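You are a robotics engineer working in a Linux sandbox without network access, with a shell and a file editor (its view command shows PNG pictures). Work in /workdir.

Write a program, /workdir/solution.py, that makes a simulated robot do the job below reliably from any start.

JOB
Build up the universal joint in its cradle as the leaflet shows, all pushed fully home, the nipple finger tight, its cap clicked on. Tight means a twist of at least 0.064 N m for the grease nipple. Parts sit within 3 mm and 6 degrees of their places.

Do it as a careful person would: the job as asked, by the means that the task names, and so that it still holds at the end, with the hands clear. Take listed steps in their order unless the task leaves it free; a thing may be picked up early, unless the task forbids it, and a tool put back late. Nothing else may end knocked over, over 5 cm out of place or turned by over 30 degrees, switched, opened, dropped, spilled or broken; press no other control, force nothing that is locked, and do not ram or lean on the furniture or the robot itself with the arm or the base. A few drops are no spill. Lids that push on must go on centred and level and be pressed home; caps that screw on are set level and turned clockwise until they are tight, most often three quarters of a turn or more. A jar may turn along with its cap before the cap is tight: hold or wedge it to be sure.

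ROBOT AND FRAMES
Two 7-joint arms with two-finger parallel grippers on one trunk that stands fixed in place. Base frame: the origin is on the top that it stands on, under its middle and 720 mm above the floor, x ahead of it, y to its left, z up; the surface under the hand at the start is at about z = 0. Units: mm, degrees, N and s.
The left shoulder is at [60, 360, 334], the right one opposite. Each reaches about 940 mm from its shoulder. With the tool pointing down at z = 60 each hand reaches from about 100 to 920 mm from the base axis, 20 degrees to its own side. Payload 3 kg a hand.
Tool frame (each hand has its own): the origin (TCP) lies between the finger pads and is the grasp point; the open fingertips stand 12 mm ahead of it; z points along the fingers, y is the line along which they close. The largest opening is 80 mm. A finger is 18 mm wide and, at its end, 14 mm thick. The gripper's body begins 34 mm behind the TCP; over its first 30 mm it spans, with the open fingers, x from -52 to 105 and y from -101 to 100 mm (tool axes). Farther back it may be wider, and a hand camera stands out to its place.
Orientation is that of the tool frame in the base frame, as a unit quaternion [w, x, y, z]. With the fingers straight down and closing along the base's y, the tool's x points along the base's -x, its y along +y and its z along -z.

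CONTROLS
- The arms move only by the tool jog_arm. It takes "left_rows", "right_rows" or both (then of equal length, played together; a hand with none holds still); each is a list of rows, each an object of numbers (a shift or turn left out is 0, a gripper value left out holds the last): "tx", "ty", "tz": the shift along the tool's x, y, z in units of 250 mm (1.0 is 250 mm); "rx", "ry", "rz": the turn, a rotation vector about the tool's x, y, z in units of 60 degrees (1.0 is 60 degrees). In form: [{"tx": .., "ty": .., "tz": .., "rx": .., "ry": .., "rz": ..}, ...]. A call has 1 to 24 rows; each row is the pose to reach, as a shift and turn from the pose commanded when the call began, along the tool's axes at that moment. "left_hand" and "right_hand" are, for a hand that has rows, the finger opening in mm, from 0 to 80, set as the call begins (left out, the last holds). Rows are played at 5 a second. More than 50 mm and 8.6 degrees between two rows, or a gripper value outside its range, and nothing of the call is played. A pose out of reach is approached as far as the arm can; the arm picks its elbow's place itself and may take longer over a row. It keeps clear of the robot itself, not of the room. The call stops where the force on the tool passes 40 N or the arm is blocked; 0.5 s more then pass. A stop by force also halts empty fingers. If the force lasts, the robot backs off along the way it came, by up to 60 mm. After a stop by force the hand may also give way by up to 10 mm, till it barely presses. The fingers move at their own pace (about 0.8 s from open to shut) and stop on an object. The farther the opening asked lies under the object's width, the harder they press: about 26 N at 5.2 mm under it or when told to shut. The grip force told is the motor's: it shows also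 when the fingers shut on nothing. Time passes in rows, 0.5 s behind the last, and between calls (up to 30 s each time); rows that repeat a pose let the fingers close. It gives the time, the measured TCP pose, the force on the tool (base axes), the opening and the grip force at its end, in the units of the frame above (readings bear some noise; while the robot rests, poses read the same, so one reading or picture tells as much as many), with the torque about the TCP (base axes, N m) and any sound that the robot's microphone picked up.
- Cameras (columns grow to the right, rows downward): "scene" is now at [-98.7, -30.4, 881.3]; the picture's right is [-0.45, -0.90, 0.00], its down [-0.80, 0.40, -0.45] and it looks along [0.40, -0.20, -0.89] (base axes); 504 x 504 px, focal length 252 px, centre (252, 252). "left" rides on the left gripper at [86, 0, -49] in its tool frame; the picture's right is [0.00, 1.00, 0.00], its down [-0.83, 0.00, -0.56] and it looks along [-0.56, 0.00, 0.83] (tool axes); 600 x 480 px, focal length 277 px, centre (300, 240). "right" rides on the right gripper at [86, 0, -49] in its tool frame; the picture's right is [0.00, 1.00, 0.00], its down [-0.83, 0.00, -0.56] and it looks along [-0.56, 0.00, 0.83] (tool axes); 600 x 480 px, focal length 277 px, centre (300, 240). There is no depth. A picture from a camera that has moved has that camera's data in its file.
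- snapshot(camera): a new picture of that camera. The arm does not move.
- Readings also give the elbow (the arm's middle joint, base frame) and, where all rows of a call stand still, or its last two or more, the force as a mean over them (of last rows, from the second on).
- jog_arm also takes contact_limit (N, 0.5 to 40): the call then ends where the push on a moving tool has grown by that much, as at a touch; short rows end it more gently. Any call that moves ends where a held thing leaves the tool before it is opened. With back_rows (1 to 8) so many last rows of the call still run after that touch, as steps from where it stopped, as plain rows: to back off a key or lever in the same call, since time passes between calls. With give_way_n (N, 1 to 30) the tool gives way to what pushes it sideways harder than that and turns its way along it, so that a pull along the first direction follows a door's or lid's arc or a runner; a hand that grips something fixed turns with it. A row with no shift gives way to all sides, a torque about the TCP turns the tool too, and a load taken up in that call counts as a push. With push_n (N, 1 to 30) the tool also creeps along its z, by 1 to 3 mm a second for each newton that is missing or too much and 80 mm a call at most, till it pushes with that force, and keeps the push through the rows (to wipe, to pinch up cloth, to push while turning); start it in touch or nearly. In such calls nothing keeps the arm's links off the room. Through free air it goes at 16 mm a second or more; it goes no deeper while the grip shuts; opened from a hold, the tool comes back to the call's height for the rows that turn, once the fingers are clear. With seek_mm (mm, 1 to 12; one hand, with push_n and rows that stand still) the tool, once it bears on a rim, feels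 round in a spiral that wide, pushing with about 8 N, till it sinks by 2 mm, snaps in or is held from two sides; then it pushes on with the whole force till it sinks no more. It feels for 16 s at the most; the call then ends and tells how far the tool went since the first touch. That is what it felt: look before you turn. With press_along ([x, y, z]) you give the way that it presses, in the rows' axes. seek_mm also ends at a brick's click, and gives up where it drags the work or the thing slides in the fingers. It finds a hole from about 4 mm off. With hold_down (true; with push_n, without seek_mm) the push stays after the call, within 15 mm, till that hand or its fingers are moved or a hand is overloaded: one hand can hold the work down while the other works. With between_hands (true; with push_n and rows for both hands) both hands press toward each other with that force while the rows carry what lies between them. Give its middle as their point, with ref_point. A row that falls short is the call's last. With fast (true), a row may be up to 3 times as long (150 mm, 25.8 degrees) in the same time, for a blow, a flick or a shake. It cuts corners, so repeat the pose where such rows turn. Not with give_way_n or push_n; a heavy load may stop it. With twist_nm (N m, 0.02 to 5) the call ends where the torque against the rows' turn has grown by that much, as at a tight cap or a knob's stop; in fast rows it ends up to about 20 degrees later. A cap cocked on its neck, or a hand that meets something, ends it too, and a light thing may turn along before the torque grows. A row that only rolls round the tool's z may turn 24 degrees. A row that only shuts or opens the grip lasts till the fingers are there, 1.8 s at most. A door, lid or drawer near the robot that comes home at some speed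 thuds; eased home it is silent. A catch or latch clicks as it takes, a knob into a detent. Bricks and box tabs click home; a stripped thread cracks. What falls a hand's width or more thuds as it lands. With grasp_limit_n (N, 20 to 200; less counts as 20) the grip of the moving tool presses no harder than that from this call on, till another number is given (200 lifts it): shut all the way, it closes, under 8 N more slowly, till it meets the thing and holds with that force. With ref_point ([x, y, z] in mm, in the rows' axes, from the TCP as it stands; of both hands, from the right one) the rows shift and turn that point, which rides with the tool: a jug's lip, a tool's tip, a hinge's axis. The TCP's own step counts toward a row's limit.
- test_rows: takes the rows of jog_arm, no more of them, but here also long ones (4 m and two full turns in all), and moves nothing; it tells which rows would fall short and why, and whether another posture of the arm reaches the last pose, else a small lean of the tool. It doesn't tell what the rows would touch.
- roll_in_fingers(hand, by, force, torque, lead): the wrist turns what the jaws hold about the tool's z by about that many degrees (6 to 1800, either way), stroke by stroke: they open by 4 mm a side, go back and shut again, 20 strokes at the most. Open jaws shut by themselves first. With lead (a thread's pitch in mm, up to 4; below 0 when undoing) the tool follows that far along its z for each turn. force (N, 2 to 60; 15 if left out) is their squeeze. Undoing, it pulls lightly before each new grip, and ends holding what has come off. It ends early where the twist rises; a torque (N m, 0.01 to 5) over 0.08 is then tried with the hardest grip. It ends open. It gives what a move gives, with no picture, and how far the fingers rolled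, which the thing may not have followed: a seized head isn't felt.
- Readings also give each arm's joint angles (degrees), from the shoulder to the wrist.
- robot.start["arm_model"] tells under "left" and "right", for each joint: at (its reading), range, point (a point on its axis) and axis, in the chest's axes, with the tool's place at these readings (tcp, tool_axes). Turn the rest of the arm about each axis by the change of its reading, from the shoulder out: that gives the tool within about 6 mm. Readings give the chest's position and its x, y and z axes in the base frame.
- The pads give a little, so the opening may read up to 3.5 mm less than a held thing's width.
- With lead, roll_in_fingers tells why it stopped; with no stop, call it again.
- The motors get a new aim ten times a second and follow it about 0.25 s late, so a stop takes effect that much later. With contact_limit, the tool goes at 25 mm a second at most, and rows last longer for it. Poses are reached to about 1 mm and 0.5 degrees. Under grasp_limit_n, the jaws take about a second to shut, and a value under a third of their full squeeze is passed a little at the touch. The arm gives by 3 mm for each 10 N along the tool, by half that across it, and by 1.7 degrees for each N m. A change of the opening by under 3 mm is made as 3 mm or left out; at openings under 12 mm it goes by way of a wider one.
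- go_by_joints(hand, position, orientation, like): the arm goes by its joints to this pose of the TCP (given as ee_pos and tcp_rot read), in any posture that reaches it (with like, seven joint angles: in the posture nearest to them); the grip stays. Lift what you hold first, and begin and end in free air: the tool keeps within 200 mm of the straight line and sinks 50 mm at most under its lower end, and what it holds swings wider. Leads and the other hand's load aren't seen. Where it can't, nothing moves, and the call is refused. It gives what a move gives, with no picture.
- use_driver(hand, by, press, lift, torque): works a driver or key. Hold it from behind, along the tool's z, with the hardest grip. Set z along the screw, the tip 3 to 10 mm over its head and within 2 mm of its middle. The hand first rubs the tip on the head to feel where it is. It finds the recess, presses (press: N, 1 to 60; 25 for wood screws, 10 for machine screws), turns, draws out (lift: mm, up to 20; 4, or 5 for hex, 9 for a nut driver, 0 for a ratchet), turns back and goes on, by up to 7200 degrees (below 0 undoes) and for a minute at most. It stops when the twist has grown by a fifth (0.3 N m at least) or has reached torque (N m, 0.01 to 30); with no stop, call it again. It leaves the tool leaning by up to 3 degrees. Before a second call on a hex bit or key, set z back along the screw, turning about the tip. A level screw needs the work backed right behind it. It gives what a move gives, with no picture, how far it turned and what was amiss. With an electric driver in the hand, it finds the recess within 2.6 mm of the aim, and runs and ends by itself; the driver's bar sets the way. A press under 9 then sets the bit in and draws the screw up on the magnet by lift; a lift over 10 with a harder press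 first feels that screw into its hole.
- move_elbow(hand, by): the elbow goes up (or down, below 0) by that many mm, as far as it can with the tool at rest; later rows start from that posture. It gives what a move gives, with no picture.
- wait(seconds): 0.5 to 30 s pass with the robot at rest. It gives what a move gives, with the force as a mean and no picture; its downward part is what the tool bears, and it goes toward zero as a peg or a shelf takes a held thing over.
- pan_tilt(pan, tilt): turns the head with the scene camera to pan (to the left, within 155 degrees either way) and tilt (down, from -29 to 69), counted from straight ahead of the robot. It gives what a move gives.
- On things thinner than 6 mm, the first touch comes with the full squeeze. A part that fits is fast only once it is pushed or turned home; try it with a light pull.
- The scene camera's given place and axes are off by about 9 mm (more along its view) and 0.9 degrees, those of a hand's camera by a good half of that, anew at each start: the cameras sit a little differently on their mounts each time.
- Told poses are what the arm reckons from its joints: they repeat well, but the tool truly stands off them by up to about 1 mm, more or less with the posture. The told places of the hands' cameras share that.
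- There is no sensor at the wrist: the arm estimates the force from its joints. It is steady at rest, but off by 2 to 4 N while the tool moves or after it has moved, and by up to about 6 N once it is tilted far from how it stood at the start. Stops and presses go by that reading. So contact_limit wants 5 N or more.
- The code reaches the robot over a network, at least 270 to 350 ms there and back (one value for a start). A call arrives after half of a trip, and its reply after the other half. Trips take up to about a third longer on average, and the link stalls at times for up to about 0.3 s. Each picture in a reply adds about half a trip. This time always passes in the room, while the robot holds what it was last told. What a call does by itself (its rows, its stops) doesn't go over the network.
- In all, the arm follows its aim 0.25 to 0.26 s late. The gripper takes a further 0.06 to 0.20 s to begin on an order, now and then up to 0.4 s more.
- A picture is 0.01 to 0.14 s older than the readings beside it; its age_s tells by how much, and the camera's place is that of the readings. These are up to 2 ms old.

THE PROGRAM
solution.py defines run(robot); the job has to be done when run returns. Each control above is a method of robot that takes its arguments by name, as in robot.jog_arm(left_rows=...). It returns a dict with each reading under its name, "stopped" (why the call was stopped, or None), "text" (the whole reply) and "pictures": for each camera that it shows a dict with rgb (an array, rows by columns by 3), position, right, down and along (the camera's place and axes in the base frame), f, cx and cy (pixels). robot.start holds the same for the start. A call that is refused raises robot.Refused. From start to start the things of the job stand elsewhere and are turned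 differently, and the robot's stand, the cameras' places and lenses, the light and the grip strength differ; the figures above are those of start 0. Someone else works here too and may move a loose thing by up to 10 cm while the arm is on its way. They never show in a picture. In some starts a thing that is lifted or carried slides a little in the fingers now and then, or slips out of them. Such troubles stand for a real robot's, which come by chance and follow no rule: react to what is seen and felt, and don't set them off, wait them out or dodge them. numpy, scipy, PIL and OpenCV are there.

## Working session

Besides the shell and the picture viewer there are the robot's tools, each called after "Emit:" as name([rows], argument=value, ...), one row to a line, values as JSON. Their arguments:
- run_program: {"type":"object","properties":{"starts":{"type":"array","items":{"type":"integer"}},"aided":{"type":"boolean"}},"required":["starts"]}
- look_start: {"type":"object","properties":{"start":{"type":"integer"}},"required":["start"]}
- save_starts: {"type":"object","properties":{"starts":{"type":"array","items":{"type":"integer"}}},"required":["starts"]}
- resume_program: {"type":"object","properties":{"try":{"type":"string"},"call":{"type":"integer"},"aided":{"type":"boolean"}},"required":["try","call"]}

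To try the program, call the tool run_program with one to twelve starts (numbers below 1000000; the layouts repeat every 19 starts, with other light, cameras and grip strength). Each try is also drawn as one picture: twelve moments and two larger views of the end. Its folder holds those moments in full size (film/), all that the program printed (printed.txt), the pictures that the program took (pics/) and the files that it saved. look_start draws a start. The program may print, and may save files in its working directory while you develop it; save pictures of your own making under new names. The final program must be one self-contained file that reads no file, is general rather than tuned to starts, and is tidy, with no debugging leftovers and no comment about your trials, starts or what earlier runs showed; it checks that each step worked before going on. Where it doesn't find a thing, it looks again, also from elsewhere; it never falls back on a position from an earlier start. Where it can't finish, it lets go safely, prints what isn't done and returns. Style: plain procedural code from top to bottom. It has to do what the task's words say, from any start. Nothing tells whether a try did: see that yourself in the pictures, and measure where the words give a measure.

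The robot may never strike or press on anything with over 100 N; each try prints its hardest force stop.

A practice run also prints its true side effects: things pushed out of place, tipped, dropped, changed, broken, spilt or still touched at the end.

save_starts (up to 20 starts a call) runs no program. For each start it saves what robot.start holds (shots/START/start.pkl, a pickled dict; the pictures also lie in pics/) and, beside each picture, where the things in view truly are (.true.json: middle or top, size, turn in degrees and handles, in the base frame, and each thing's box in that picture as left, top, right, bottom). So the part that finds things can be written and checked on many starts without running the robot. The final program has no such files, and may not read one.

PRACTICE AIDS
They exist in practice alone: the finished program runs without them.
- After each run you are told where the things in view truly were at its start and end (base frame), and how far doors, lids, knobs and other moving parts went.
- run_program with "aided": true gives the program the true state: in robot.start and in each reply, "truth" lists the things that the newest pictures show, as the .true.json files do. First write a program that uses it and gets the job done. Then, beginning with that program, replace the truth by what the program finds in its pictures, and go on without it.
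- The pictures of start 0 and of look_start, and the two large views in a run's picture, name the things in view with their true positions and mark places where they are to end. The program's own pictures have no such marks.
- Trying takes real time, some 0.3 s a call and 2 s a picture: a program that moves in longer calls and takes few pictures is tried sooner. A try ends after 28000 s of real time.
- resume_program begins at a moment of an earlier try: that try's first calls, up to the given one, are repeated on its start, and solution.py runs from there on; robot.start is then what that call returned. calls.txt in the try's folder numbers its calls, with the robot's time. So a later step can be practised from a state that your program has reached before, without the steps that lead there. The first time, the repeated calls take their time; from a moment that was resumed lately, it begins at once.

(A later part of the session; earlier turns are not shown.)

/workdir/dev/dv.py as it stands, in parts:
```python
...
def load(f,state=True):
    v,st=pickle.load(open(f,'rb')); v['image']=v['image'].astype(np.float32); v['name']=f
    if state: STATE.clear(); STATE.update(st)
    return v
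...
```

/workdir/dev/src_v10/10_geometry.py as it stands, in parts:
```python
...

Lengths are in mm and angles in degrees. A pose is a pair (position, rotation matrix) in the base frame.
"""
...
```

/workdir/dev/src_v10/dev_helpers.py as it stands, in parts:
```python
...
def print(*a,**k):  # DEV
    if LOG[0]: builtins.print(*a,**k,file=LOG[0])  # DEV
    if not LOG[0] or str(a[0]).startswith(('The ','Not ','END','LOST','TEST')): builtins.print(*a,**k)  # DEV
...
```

```bash
cd /workdir; cmp solution.py dev/final_v10.py && echo same; ls runs/049_start5025; head -c 1500 runs/049_start5025/calls.txt; echo; for r in runs/049_*; do echo "== $r"; grep -a -i "roll_in" $r/calls.txt | cut -c1-330; done; grep -n "roll_in_fingers" -B14 -A22 solution.py
```

```text
same
calls.txt
film
film.png
pics
printed.txt
solution.py
1 6.1 s go_by_joints
2 8.6 s go_by_joints
3 10.3 s go_by_joints
4 10.7 s test_rows
5 12.2 s jog_arm
6 12.6 s snapshot
7 15.0 s jog_arm
8 15.4 s snapshot
9 17.5 s jog_arm
10 17.9 s snapshot
11 19.9 s jog_arm
12 20.2 s snapshot
13 26.9 s go_by_joints
14 28.8 s go_by_joints
15 31.4 s go_by_joints
16 33.5 s go_by_joints
17 33.8 s test_rows
18 36.1 s jog_arm
19 36.4 s snapshot
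20 38.9 s jog_arm
21 39.3 s snapshot
22 41.4 s jog_arm
23 41.7 s snapshot
24 43.8 s jog_arm
25 44.2 s snapshot
26 59.2 s go_by_joints
27 61.5 s go_by_joints
28 61.9 s test_rows
29 62.2 s snapshot
30 66.5 s jog_arm
31 68.4 s jog_arm
32 70.5 s jog_arm
33 72.5 s go_by_joints
34 75.8 s go_by_joints
35 77.5 s go_by_joints
36 77.9 s test_rows
37 78.2 s snapshot
38 81.6 s jog_arm
39 82.0 s snapshot
40 84.1 s jog_arm
41 89.8 s jog_arm
42 91.5 s jog_arm
43 94.2 s jog_arm
44 94.5 s snapshot
45 97.8 s go_by_joints
46 99.9 s go_by_joints
47 100.3 s test_rows
48 100.6 s snapshot
49 104.1 s jog_arm
50 109.0 s jog_arm
51 111.3 s jog_arm
52 111.7 s snapshot
53 115.0 s go_by_joints
54 117.1 s go_by_joints
55 117.5 s test_rows
56 117.8 s snapshot
57 122.3 s jog_arm
58 124.2 s jog_arm
59 126.4 s jog_arm
60 129.6 s go_by_joints
61 129.9 s test_rows
62 130.3 s snapshot
63 133.8 s jog_arm
64 134.2 s snapshot
65 136.2 s jog_arm
66 141.9 s jog_arm
67 143.6 s jog_arm
68 146.4 s jog_arm
69 146.8 s snapshot
70 149.9 s go_by_joints
71 152.0 s go_by_joints
72 152.4 s test_rows
73 152.8 s snapshot
74 156.3 s jog_arm
75 161.2 s jog_arm
76
== runs/049_start5019
341 788.6 s roll_in_fingers
342 834.1 s roll_in_fingers
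== runs/049_start5021
401 956.7 s roll_in_fingers
402 1002.2 s roll_in_fingers
== runs/049_start5023
340 762.5 s roll_in_fingers
341 808.4 s roll_in_fingers
== runs/049_start5025
341 771.7 s roll_in_fingers
342 817.0 s roll_in_fingers
== runs/049_start5028
357 790.1 s roll_in_fingers
358 835.9 s roll_in_fingers
== runs/049_start5030
343 756.9 s roll_in_fingers
344 802.5 s roll_in_fingers
== runs/049_start5031
347 775.6 s roll_in_fingers
348 821.8 s roll_in_fingers
== runs/049_start5032
336 737.0 s roll_in_fingers
337 781.5 s roll_in_fingers
== runs/049_start5033
338 730.6 s roll_in_fingers
339 773.8 s roll_in_fingers
== runs/049_start5034
342 758.9 s roll_in_fingers
343 804.5 s roll_in_fingers
1953-def screw_in(robot, part):
1954-    """Turns the nipple, which stands in its hole, until it is finger tight."""
1955-    distance, opening = distance_out(pose_of(part), Z), WIDTH["nipple"] + 13
1956-    strokes = seat_strokes(Z, grips_for("nipple")[0], distance + 15, distance)
1957-    strokes = [stroke[:3] + [spun(stroke[2], angle) for angle in (-50, 0, 50, 0)] + stroke[3:] for stroke in strokes]
1958-    hand, stroke = begin_best(robot, [option for hand in HANDS
1959-                                      for option in ranked(hand, strokes, [opening], [part])])
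1960-    if hand is None:
1961-        return
1962-    grip = compose(inverse(seat(Z, distance)), stroke[2])
1963-    if not (check_seat(take_view(robot, hand), part)
1964-            and come_down(robot, hand, compose(pose_of(part), grip), opening, 0.8)):
1965-        return
1966-    for _ in range(4):
1967:        reply = robot.roll_in_fingers(hand=hand, by=720, force=15, torque=0.1, lead=1.5)
1968-        note_reply(hand, reply)
1969-        if reply["stopped"]:
1970-            break
1971-    part["fast"] = "torque asked" in str(reply["stopped"])
1972-    note_pose(part, "cross", seat(Z, distance_out(compose(tool_pose(hand), inverse(grip)), Z)))
1973-    withdraw(robot, hand)
1974-    check_seat(take_view(robot, hand), part)
1975-
1976-
1977-def install(robot, part):
1978-    """Brings a part home on its seat from wherever it is. Tells whether that worked."""
1979-    STATE["tried"] = []
1980-    for _ in range(20):
1981-        if part["on"] is None:
1982-            if not search_part(robot, part):
1983-                return False
1984-        elif part["on"] in HANDS:
1985-            (put_back if part["seat"] is None else put_on)(robot, part)
1986-        elif not at_goal(part):
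1987-            pick_up(robot, part)
1988-        elif part["kind"] == "nipple":
1989-            screw_in(robot, part)
```

View /workdir/runs/049_start5025/film.png

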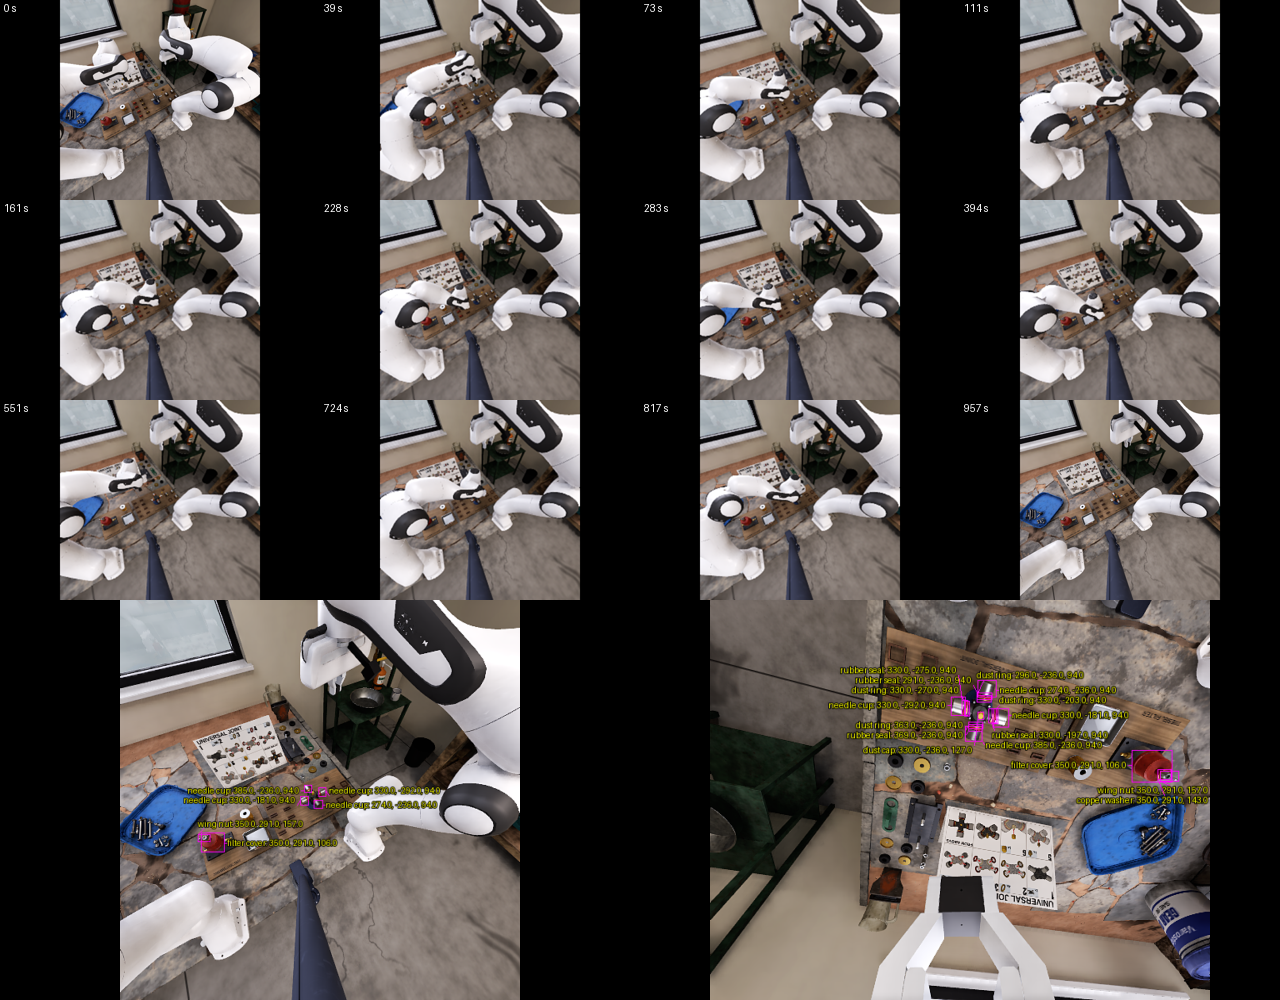

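View /workdir/runs/049_start5019/film.png

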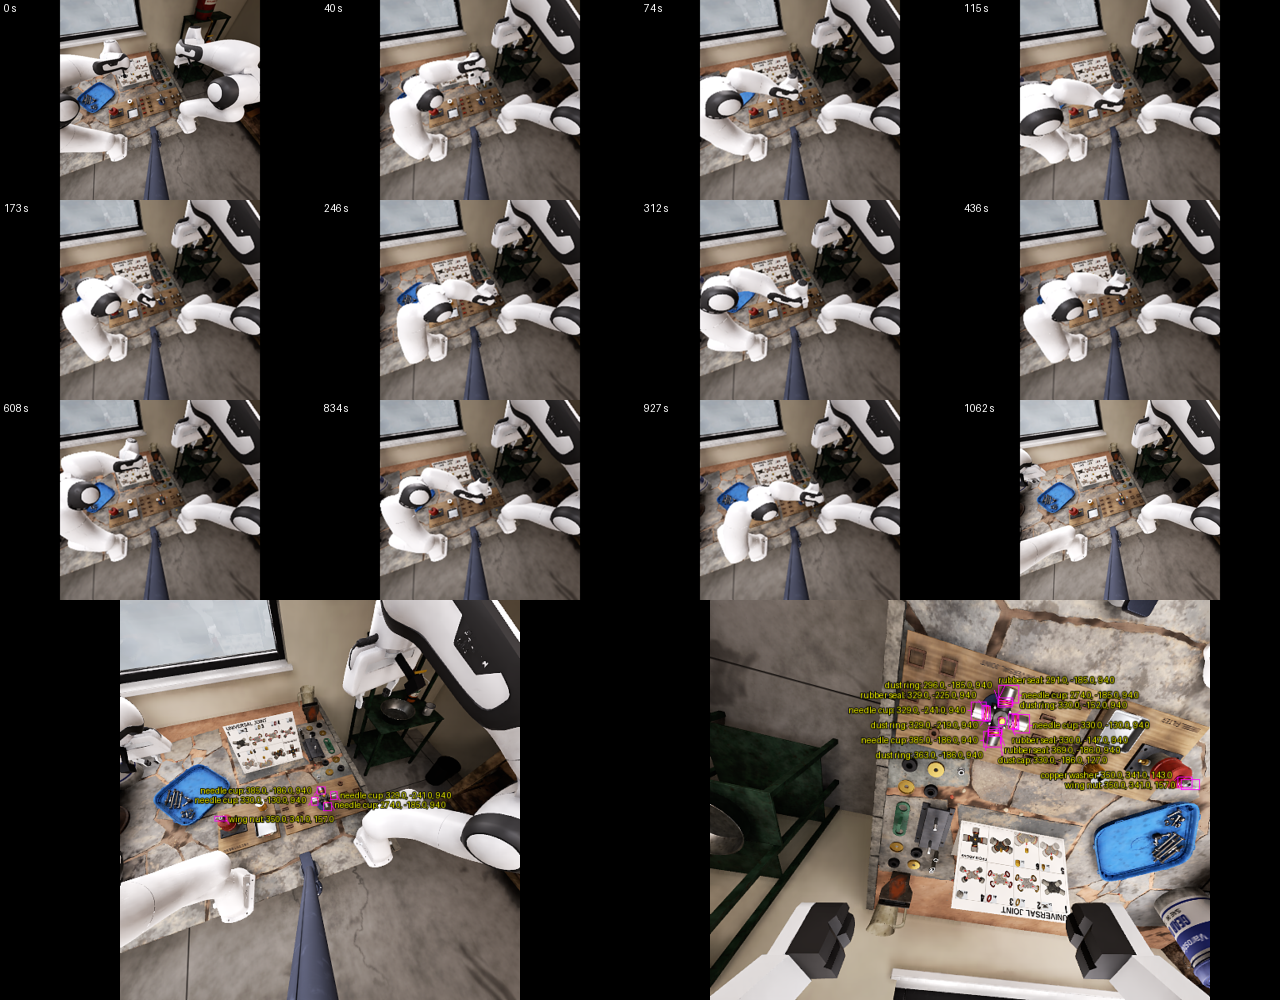

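```bash
cd /workdir; ls runs/049_start5025/pics/*.png | tail -14; grep -av "s go_by_joints$\|s test_rows$\|s jog_arm$\|s snapshot$" runs/049_start5019/calls.txt | head; cat runs/049_start5019/printed.txt; for r in runs/049_*; do python3 - $r <<'EOF'
import sys,glob
print(sys.argv[1], sorted(glob.glob(sys.argv[1]+'/pics/*.png'))[-1])
EOF
done; sed -n '/^def install/,/^def take_stock/p' solution.py; sed -n '/^def press_home/,/^def screw_in/p' solution.py
```

```text
runs/049_start5025/pics/400_left.png
runs/049_start5025/pics/403_left.png
runs/049_start5025/pics/407_left.png
runs/049_start5025/pics/409_left.png
runs/049_start5025/pics/411_left.png
runs/049_start5025/pics/420_right.png
runs/049_start5025/pics/427_right.png
runs/049_start5025/pics/429_right.png
runs/049_start5025/pics/432_right.png
runs/049_start5025/pics/435_right.png
runs/049_start5025/pics/440_right.png
runs/049_start5025/pics/443_right.png
runs/049_start5025/pics/447_right.png
runs/049_start5025/pics/450_right.png
341 788.6 s roll_in_fingers
342 834.1 s roll_in_fingers
The cap has slipped out of the fingers.
The universal joint is built up.
runs/049_start5019 runs/049_start5019/pics/485_left.png
runs/049_start5021 runs/049_start5021/pics/499_left.png
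runs/049_start5023 runs/049_start5023/pics/456_left.png
runs/049_start5025 runs/049_start5025/pics/450_right.png
runs/049_start5028 runs/049_start5028/pics/445_left.png
runs/049_start5030 runs/049_start5030/pics/442_left.png
runs/049_start5031 runs/049_start5031/pics/453_left.png
runs/049_start5032 runs/049_start5032/pics/432_left.png
runs/049_start5033 runs/049_start5033/pics/450_left.png
runs/049_start5034 runs/049_start5034/pics/429_left.png
def install(robot, part):
    """Brings a part home on its seat from wherever it is. Tells whether that worked."""
    STATE["tried"] = []
    for _ in range(20):
        if part["on"] is None:
            if not search_part(robot, part):
                return False
        elif part["on"] in HANDS:
            (put_back if part["seat"] is None else put_on)(robot, part)
        elif not at_goal(part):
            pick_up(robot, part)
        elif part["kind"] == "nipple":
            screw_in(robot, part)
        else:
            push_home(robot, part)
        if part["home"]:
            return True
    return False


def inspect(robot):
    """Looks at the whole cross, and measures the outermost part on each journal."""
    outermost = {tuple(part["seat"]): part for part in parts_on("cross") if not part["seat"][2]}
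    for view in look_from_above(robot, HANDS, [(STATE["cross"][0], 190)]):
        for part in outermost.values():
            check_seat(view, part, 25)


def finish(robot, parts):
    """Works on these parts until a look at the cross shows that they are all home. Gives one that is not, or None."""
    for _ in range(4):
        for part in parts:
            if not part["home"] and not install(robot, part):
                return part
        inspect(robot)
        if all(part["home"] for part in parts):
            break
    return next((part for part in parts if not part["home"]), None)


# ---------------------------------------------------------------- the job

def take_stock(start):
```

```bash
cd /workdir; cat > dev/t_end.py <<'EOF'
import glob,json,cv2,numpy as np
C={5019:(330,-186),5021:(280,-186),5023:(330,-186),5025:(330,-236),5028:(330,-186),5030:(329,-186),5031:(330,-287),5032:(280,-187),5033:(330,-236),5034:(330,-186)}
def crop(f,p,half=22):
    j=json.load(open(f[:-4]+'.json')); d=np.array(p,float)-j['position']; z=d@j['along']
    if z<20: return None
    u=j['cx']+j['f']*(d@j['right'])/z; v=j['cy']+j['f']*(d@j['down'])/z
    im=cv2.imread(f)
    if not(10<u<im.shape[1]-10 and 10<v<im.shape[0]-10): return None
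    r=int(half*j['f']/z*1.6); c=cv2.getRectSubPix(im,(2*r,2*r),(float(u),float(v)))
    return cv2.resize(c,(240,240),interpolation=cv2.INTER_CUBIC),abs(d[2])/np.linalg.norm(d),z
tiles=[]
for s,c in C.items():
    fs=sorted(glob.glob(f'runs/049_start{s}/pics/*_left.png')+glob.glob(f'runs/049_start{s}/pics/*_right.png'))[-6:]
    cs=[(f,crop(f,(*c,120))) for f in fs]; cs=[(f,k) for f,k in cs if k]
    f,k=min(cs,key=lambda x:x[1][1]+x[1][2]/1000)
    cv2.putText(k[0],f'{s} {f[-12:-4]}',(4,16),0,0.5,(255,255,255),2); tiles.append(k[0])
cv2.imwrite('m1.png',np.vstack([np.hstack(tiles[:5]),np.hstack(tiles[5:])]))
EOF
python3 dev/t_end.py
```

```text
(no output)
```

View /workdir/m1.png

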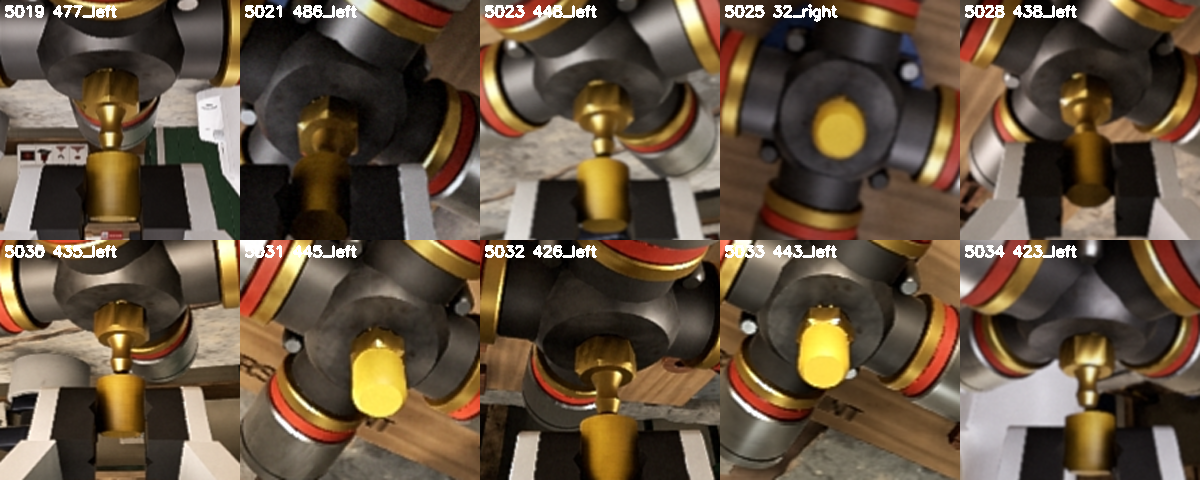

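```bash
cd /workdir; cat > dev/t_end2.py <<'EOF'
exec(open('dev/t_end.py').read().split('tiles=[]')[0])
tiles=[]
fs=sorted(glob.glob('runs/049_start5025/pics/*_left.png')+glob.glob('runs/049_start5025/pics/*_right.png'))[-20:]
for f in fs:
    k=crop(f,(330,-236,118))
    if k: cv2.putText(k[0],f.split('/')[-1][:-4],(4,16),0,0.5,(255,255,255),2); tiles.append(k[0])
while len(tiles)%5: tiles.append(np.zeros_like(tiles[0]))
cv2.imwrite('m1.png',np.vstack([np.hstack(tiles[i:i+5]) for i in range(0,len(tiles),5)]))
EOF
python3 dev/t_end2.py; sed -n '/^def check_seat/,/^def /p' solution.py; sed -n '/^def push_home/,/^def screw_in/p' solution.py; tail -60 runs/049_start5025/calls.txt | tr '\n' ';'
```

```text
def check_seat(view, part, span=5, slack=1.3):
    """Measures how far out a part sits, and notes whether it is home. Tells whether it was seen."""
    kind = part["kind"]
    measure_cross(view)
    expected = distance_out(pose_of(part), part["seat"])
    seen = measure_seated(view, part, max(expected - span, HOME[kind] - 1.5), max(expected, HOME[kind]) + span)
    part["home"] = (seen and distance_out(pose_of(part), part["seat"]) < HOME[kind] + slack
                    and at_goal(part) and (part["fast"] or not part["seat"][2]))
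    if not seen:
        note_lost(part)
    return seen


def line_up_push(robot, kind, axis, outer, inner, opening, without):
def push_home(robot, part):
    """Pushes a part that hangs on its seat as far as it goes."""
    kind, axis = part["kind"], part["seat"]
    outer = max(distance_out(pose_of(part), axis) + 6, 0 if axis[2] else JOURNAL_END - 4)
    hand, push = line_up_push(robot, kind, axis, outer, HOME[kind], PUSH_OPENING[kind], [part])
    if hand is None:
        return
    near, end = (compose(seat(axis, HOME[kind] + by), push) for by in (2, -7 if kind == "cap" else -2.3))
    move(robot, hand, (near, 2), (end, 0.8), contact_limit=18 if kind == "cap" else 8)
    distance = distance_out(compose(tool_pose(hand), inverse(push)), axis)
    note_pose(part, "cross", seat(axis, distance))
    part["fast"] = True
    clear = compose(seat(axis, distance + 4), push)
    move(robot, hand, (clear, 3), (backed(clear, 22), 8), (backed(clear, 60), 20))
    check_seat(take_view(robot, hand), part, slack=2.3 if kind == "cap" else 1.3)


def slide_kit(robot, axis, by):
    """Slides the kit away from the end of a journal, with open fingers that bear on the two journals across it."""
    touch = JOURNAL_RADIUS - HALF["seal"]
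    for _ in range(3):
        hand, push = line_up_push(robot, "seal", axis, touch + 6, touch + 1, 76, [])
        if hand is not None:
            distance = touch + 6
            for _ in range(3):
                missing = distance + by + 2 - touch
                if missing > 2:
                    ahead = shifted(aimed_pose(hand), -STATE["cross"][1] @ axis * missing)
                    move(robot, hand, (ahead, 3), contact_limit=32)
                    distance = distance_out(compose(tool_pose(hand), inverse(push)), axis)
            clear = compose(seat(axis, distance + 6), push)
            move(robot, hand, (clear, 3), (backed(clear, 60), 15))
            for name in ("kit", "cross"):
                STATE[name] = compose(STATE[name], (axis * (distance + 2 - touch), np.eye(3)))
            find_cross_again(robot, HANDS)
            return


def make_room(robot):
    """Slides the kit by less than 5 cm if it stands so near the base of an arm that a journal is hard to reach."""
    centre, axes = STATE["cross"]
    facing = min(JOURNALS, key=lambda axis: axes[0] @ axis)
    part = STATE["parts"][0]
    if all(best_merit(place_options(hand, part, facing, grip)) < 0.5 for hand in HANDS for grip in grips_for("seal")):
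        slide_kit(robot, facing, 36)
        sideways = np.sqrt(np.clip(44.5 ** 2 - length(STATE["cross"][0] - centre) ** 2, 0, 27 ** 2))
        slide_kit(robot, max(JOURNALS, key=lambda axis: centre[1] * axes[1] @ axis), sideways)


def screw_in(robot, part):
340 730.6 s jog_arm;341 771.7 s roll_in_fingers;342 817.0 s roll_in_fingers;343 818.9 s jog_arm;344 819.3 s snapshot;345 823.6 s go_by_joints;346 825.9 s go_by_joints;347 827.4 s go_by_joints;348 827.8 s test_rows;349 828.2 s snapshot;350 836.5 s go_by_joints;351 836.9 s test_rows;352 837.2 s snapshot;353 850.5 s go_by_joints;354 850.9 s test_rows;355 852.9 s jog_arm;356 853.3 s snapshot;357 855.9 s jog_arm;358 856.3 s snapshot;359 858.8 s jog_arm;360 859.1 s snapshot;361 872.5 s go_by_joints;362 875.1 s go_by_joints;363 877.8 s go_by_joints;364 879.8 s go_by_joints;365 881.6 s go_by_joints;366 883.5 s go_by_joints;367 883.9 s test_rows;368 884.3 s snapshot;369 888.7 s jog_arm;370 890.4 s jog_arm;371 892.5 s jog_arm;372 894.3 s go_by_joints;373 896.1 s go_by_joints;374 896.5 s test_rows;375 896.8 s snapshot;376 901.1 s jog_arm;377 901.5 s snapshot;378 908.4 s jog_arm;379 911.2 s jog_arm;380 911.6 s snapshot;381 916.2 s go_by_joints;382 916.5 s test_rows;383 916.9 s snapshot;384 921.1 s jog_arm;385 924.5 s jog_arm;386 926.7 s jog_arm;387 927.1 s snapshot;388 931.3 s go_by_joints;389 931.6 s test_rows;390 932.0 s snapshot;391 936.6 s jog_arm;392 940.3 s jog_arm;393 942.6 s jog_arm;394 942.9 s snapshot;395 948.0 s go_by_joints;396 948.3 s test_rows;397 948.7 s snapshot;398 955.0 s go_by_joints;399 956.7 s go_by_joints;
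```

View /workdir/m1.png

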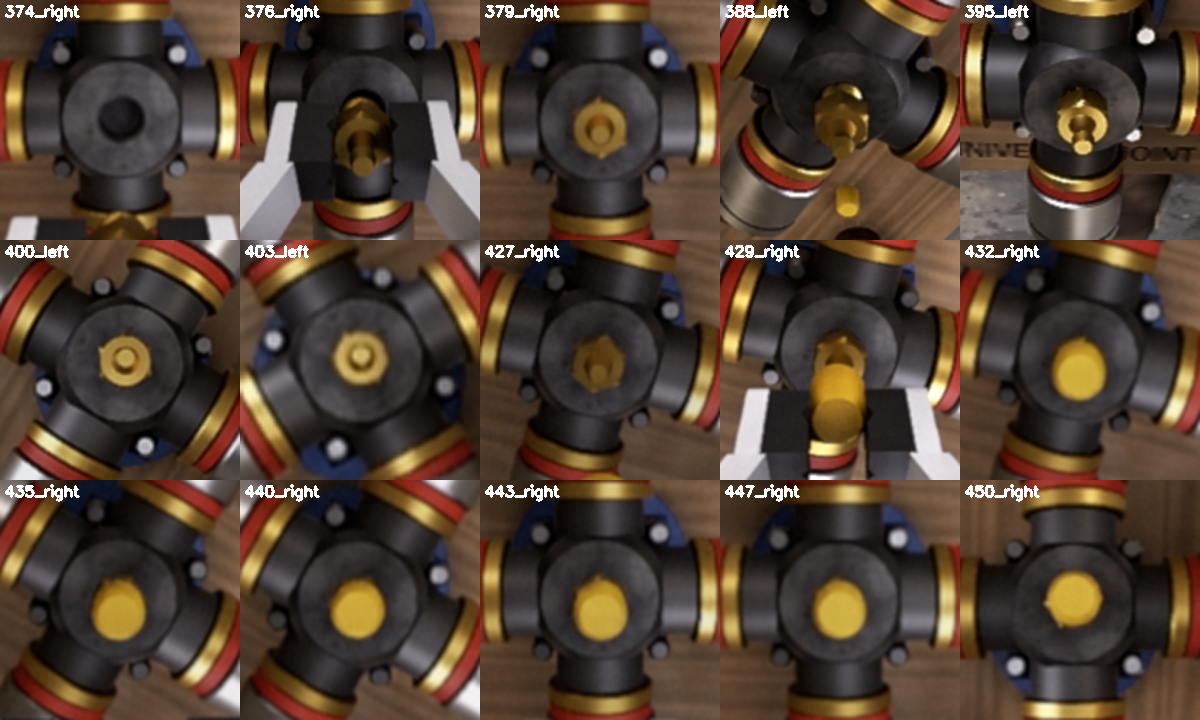

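```bash
cd /workdir; sed -n 1,25p solution.py; grep -n -i "trial\|earlier\|debug\|practice\|seed\|layout\|start [0-9]\|todo" solution.py; python3 - <<'EOF'
import ast,re
s=open('/workdir/solution.py').read(); t=ast.parse(s)
names=[n.name for n in t.body if isinstance(n,ast.FunctionDef)]+[x.id for n in t.body if isinstance(n,ast.Assign) for tg in n.targets for x in ast.walk(tg) if isinstance(x,ast.Name)]
print('unused:',[n for n in names if len(re.findall(r'\b'+n+r'\b',s))<2])
EOF
python3 - <<'EOF'
import glob,json,os
for d in sorted(glob.glob('/workdir/shots/*'),key=lambda p:int(os.path.basename(p))):
    n=int(os.path.basename(d))
    if n>18: continue
    pos=None
    for f in glob.glob(d+'/**/*.true.json',recursive=True):
        j=json.load(open(f)); L=j if isinstance(j,list) else j.get('things',j.get('truth',[]))
        for t in L:
            if 'cross' in str(t.get('name','')): pos=t.get('middle')
    print(n,pos)
EOF
cat dev/layouts.py | head -20; ls runs | grep "^04[6-8]"
```

```text
"""Builds up the universal joint: dust rings, seals, needle cups, grease nipple, dust cap.

Lengths are in mm and angles in degrees. A pose is a pair (position, rotation matrix) in the base frame.
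"""
import itertools

import cv2
import numpy as np
from scipy.optimize import least_squares
from scipy.spatial.transform import Rotation

X, Y, Z = np.eye(3)
HANDS = ("left", "right")
STATE = {}


# ---------------------------------------------------------------- geometry

def unit(v):
    v = np.asarray(v, float)
    return v / np.maximum(np.linalg.norm(v, axis=-1, keepdims=True), 1e-9)


def length(v):
    return np.linalg.norm(v, axis=-1)
507:def find_route(hand, start, goal, seed):
520:    random = np.random.default_rng(seed)
522:    path = next((arch for arch in arches(hand, start, goal) if seed == 0 and all(map(free, arch, arch[1:]))), None)
549:    for seed in range(3):
550:        route = find_route(hand, reading(hand, "joint angles"), joints, seed)
858:        def residuals(trial):
859:            errors = np.concatenate([[0]] + [misfit(view, place(nudged(prior, trial), local), edges)
861:            return np.r_[softened(errors, reach / 4), trial / spread]
1035:    def adopt(trial):
1036:        STATE["mount"][hand], STATE["cross"] = nudged(NOMINAL_MOUNT, trial[:6]), nudged(cross, trial[6:])
1046:        def residuals(trial):
1047:            adopt(trial)
1050:            return np.r_[softened(np.concatenate(errors), reach / 4), trial / spread]
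1328:            if score > 0.1 and len(guesses) < most and all(length(guess - earlier) > 14 for earlier in guesses):
unused: []
0 None
1 None
2 None
3 None
4 None
5 None
6 None
7 None
8 None
9 None
10 None
11 None
12 None
13 None
14 None
15 None
16 None
17 None
18 None
import pickle,numpy as np,cv2
for s in range(19):
    p=pickle.load(open(f'shots/{s}/start.pkl','rb'))['pictures']['scene']
    im=p['rgb'].astype(float); red=(im[...,0]-1.5*im[...,1])/(im.sum(2)+30); red=cv2.GaussianBlur(red,(0,0),1)
    best=[]
    for dx in range(-100,200,4):
        for dy in range(-250,150,4):
            P=np.array([[x+dx,43+dy,40] for x in (205,263,321,379)]+[[x+dx,43+dy,40] for x in (234,292,350)])-p['position']
            u=p['cx']+p['f']*(P@p['right'])/(P@p['along']);v=p['cy']+p['f']*(P@p['down'])/(P@p['along'])
            r=red[v.round().astype(int),u.round().astype(int)]
            best.append((r[:4].min()-r[4:].max(),dx,dy))
    print(s,np.round(max(best),2))
046_start4009
046_start4010
046_start4011
046_start4012
046_start4013
046_start4015
046_start4017
046_start4019
046_start4020
046_start4021
046_start4022
046_start4027
047_start4013
047_start4015
047_start4021
048_start4021
```

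```bash
cd /workdir; timeout 100 python3 dev/layouts.py; for r in runs/046_*; do echo "$r $(sed -n 26,48p $r/calls.txt | awk '{printf "%s ",substr($4,1,2)}')"; done
```

```text
0 [ 0.32 -4.    6.  ]
1 [  0.34  40.   -50.  ]
2 [   0.32   -8.   -110.  ]
3 [ 0.27 44.   -6.  ]
4 [   0.4    8.  -138. ]
5 [ 0.33  4.   -6.  ]
6 [  0.21  72.   -46.  ]
7 [  0.34  40.   -14.  ]
8 [  0.31 -12.   -10.  ]
9 [  0.33  64.   -58.  ]
10 [  0.27  36.   -46.  ]
11 [  0.32   0.   -42.  ]
12 [ 0.33 40.   -2.  ]
13 [  0.32  36.   -18.  ]
14 [  0.2  48.  -18. ]
15 [  0.3  56.  -86. ]
16 [  0.33  -4.   -30.  ]
17 [  0.35  36.   -42.  ]
18 [ 0.38 44.    6.  ]
runs/046_start4009 sn go go te sn jo jo jo go go go te sn jo sn jo jo jo jo sn go go te 
runs/046_start4010 go go te sn jo jo jo go go go te sn jo sn jo jo jo jo sn go go te sn 
runs/046_start4011 go go go te sn jo jo jo jo go te sn go te sn jo jo jo jo go te sn go 
runs/046_start4012 go go te sn jo jo jo go go te sn go te jo sn jo sn jo sn go go te sn 
runs/046_start4013 go go go te sn jo jo jo jo go go te sn go go te sn jo jo jo jo go go 
runs/046_start4015 go go te sn jo jo jo go go go te sn jo sn jo jo jo jo sn go go te sn 
runs/046_start4017 go go te sn jo jo jo go go go te sn jo sn jo jo jo jo sn go go te sn 
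runs/046_start4019 go go te sn jo jo jo go go go te sn jo sn jo jo jo jo sn go go te sn 
runs/046_start4020 go go te sn jo jo jo go go go te sn jo sn jo jo jo jo sn go go te sn 
runs/046_start4021 go go te sn jo jo jo go go go te sn jo sn jo jo jo jo sn go go te sn 
runs/046_start4022 go go te sn jo jo jo go go go te sn jo sn jo jo jo jo sn go go te sn 
runs/046_start4027 go go te sn jo jo jo go go go te sn jo sn jo jo jo jo sn go go go te 
```

Emit:
run_program(starts=[5018,5020])

```text
start 5018: the program ran to its end; ended at 991 s after 425 calls; force stops 0; side effects: none; picture: runs/050_start5018/film.png
truly, at the start (base frame, mm): 
truly, at the end (base frame, mm): dust ring middle [317.0, -230.0, 94.0], turned -1.0 degrees; rubber seal middle [317.0, -224.0, 94.0], turned -1.0 degrees; needle cup middle [261.0, -263.0, 94.0], turned 89.0 degrees; dust ring middle [350.0, -264.0, 94.0], turned -91.0 degrees; rubber seal middle [355.0, -264.0, 94.0], turned -91.0 degrees; needle cup middle [372.0, -264.0, 94.0], turned -91.0 degrees; dust ring middle [283.0, -263.0, 94.0], turned 89.0 degrees; rubber seal middle [277.0, -263.0, 94.0], turned 89.0 degrees; needle cup middle [317.0, -208.0, 94.0], turned -1.0 degrees; dust ring middle [316.0, -297.0, 94.0], turned 179.0 degrees; rubber seal middle [316.0, -302.0, 94.0], turned 179.0 degrees; needle cup middle [315.0, -319.0, 94.0], turned 179.0 degrees; grease nipple middle [316.0, -263.0, 117.0], turned 150.0 degrees; dust cap middle [316.0, -263.0, 127.0], turned 61.0 degrees; wing nut middle [300.0, 241.0, 157.0], turned -90.0 degrees; copper washer middle [300.0, 241.0, 143.0], turned -90.0 degrees
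The universal joint is built up.

start 5020: the program ran to its end; ended at 1073 s after 465 calls; force stops 0; side effects: none; picture: runs/050_start5020/film.png
truly, at the start (base frame, mm): 
truly, at the end (base frame, mm): dust ring middle [318.0, -279.0, 94.0], turned -3.0 degrees; rubber seal middle [318.0, -274.0, 94.0], turned -3.0 degrees; needle cup middle [261.0, -310.0, 94.0], turned 87.0 degrees; dust ring middle [283.0, -311.0, 94.0], turned 87.0 degrees; rubber seal middle [356.0, -315.0, 94.0], turned -93.0 degrees; needle cup middle [372.0, -315.0, 94.0], turned -93.0 degrees; dust ring middle [315.0, -346.0, 94.0], turned 177.0 degrees; rubber seal middle [278.0, -311.0, 94.0], turned 87.0 degrees; needle cup middle [319.0, -257.0, 94.0], turned -3.0 degrees; dust ring middle [350.0, -314.0, 94.0], turned -93.0 degrees; rubber seal middle [315.0, -352.0, 94.0], turned 177.0 degrees; needle cup middle [314.0, -368.0, 94.0], turned 177.0 degrees; grease nipple middle [317.0, -313.0, 117.0], turned 29.0 degrees; dust cap middle [317.0, -313.0, 127.0], turned 3.0 degrees; ball stud middle [544.0, 462.0, 16.0], turned to -0.0 degrees (shut 0.0, open 22.0); ball joint middle [580.0, 447.0, 14.0], turned 122.0 degrees
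truly, parts that move: ball stud turns from 0 (shut) to 22 (open) degrees: -0 at the start, -0 to -0 on the way, -0 at the end
The universal joint is built up.
```

View /workdir/runs/050_start5020/film.png

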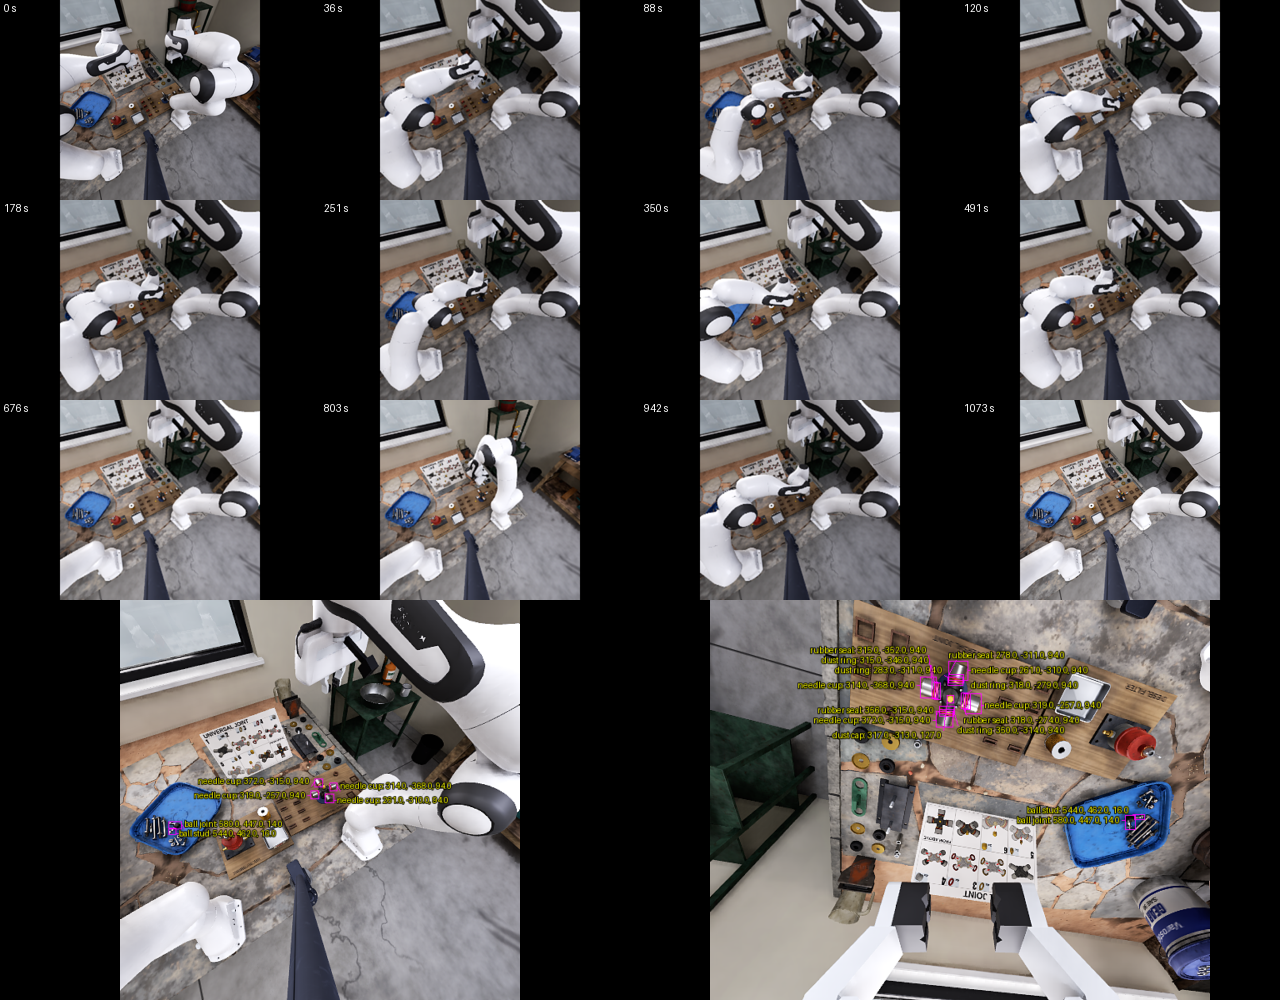

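```bash
cd /workdir; cmp solution.py runs/050_start5020/solution.py && cmp solution.py runs/049_start5019/solution.py && echo unchanged; cat runs/050_*/printed.txt
```

```text
unchanged
The universal joint is built up.
The universal joint is built up.
```

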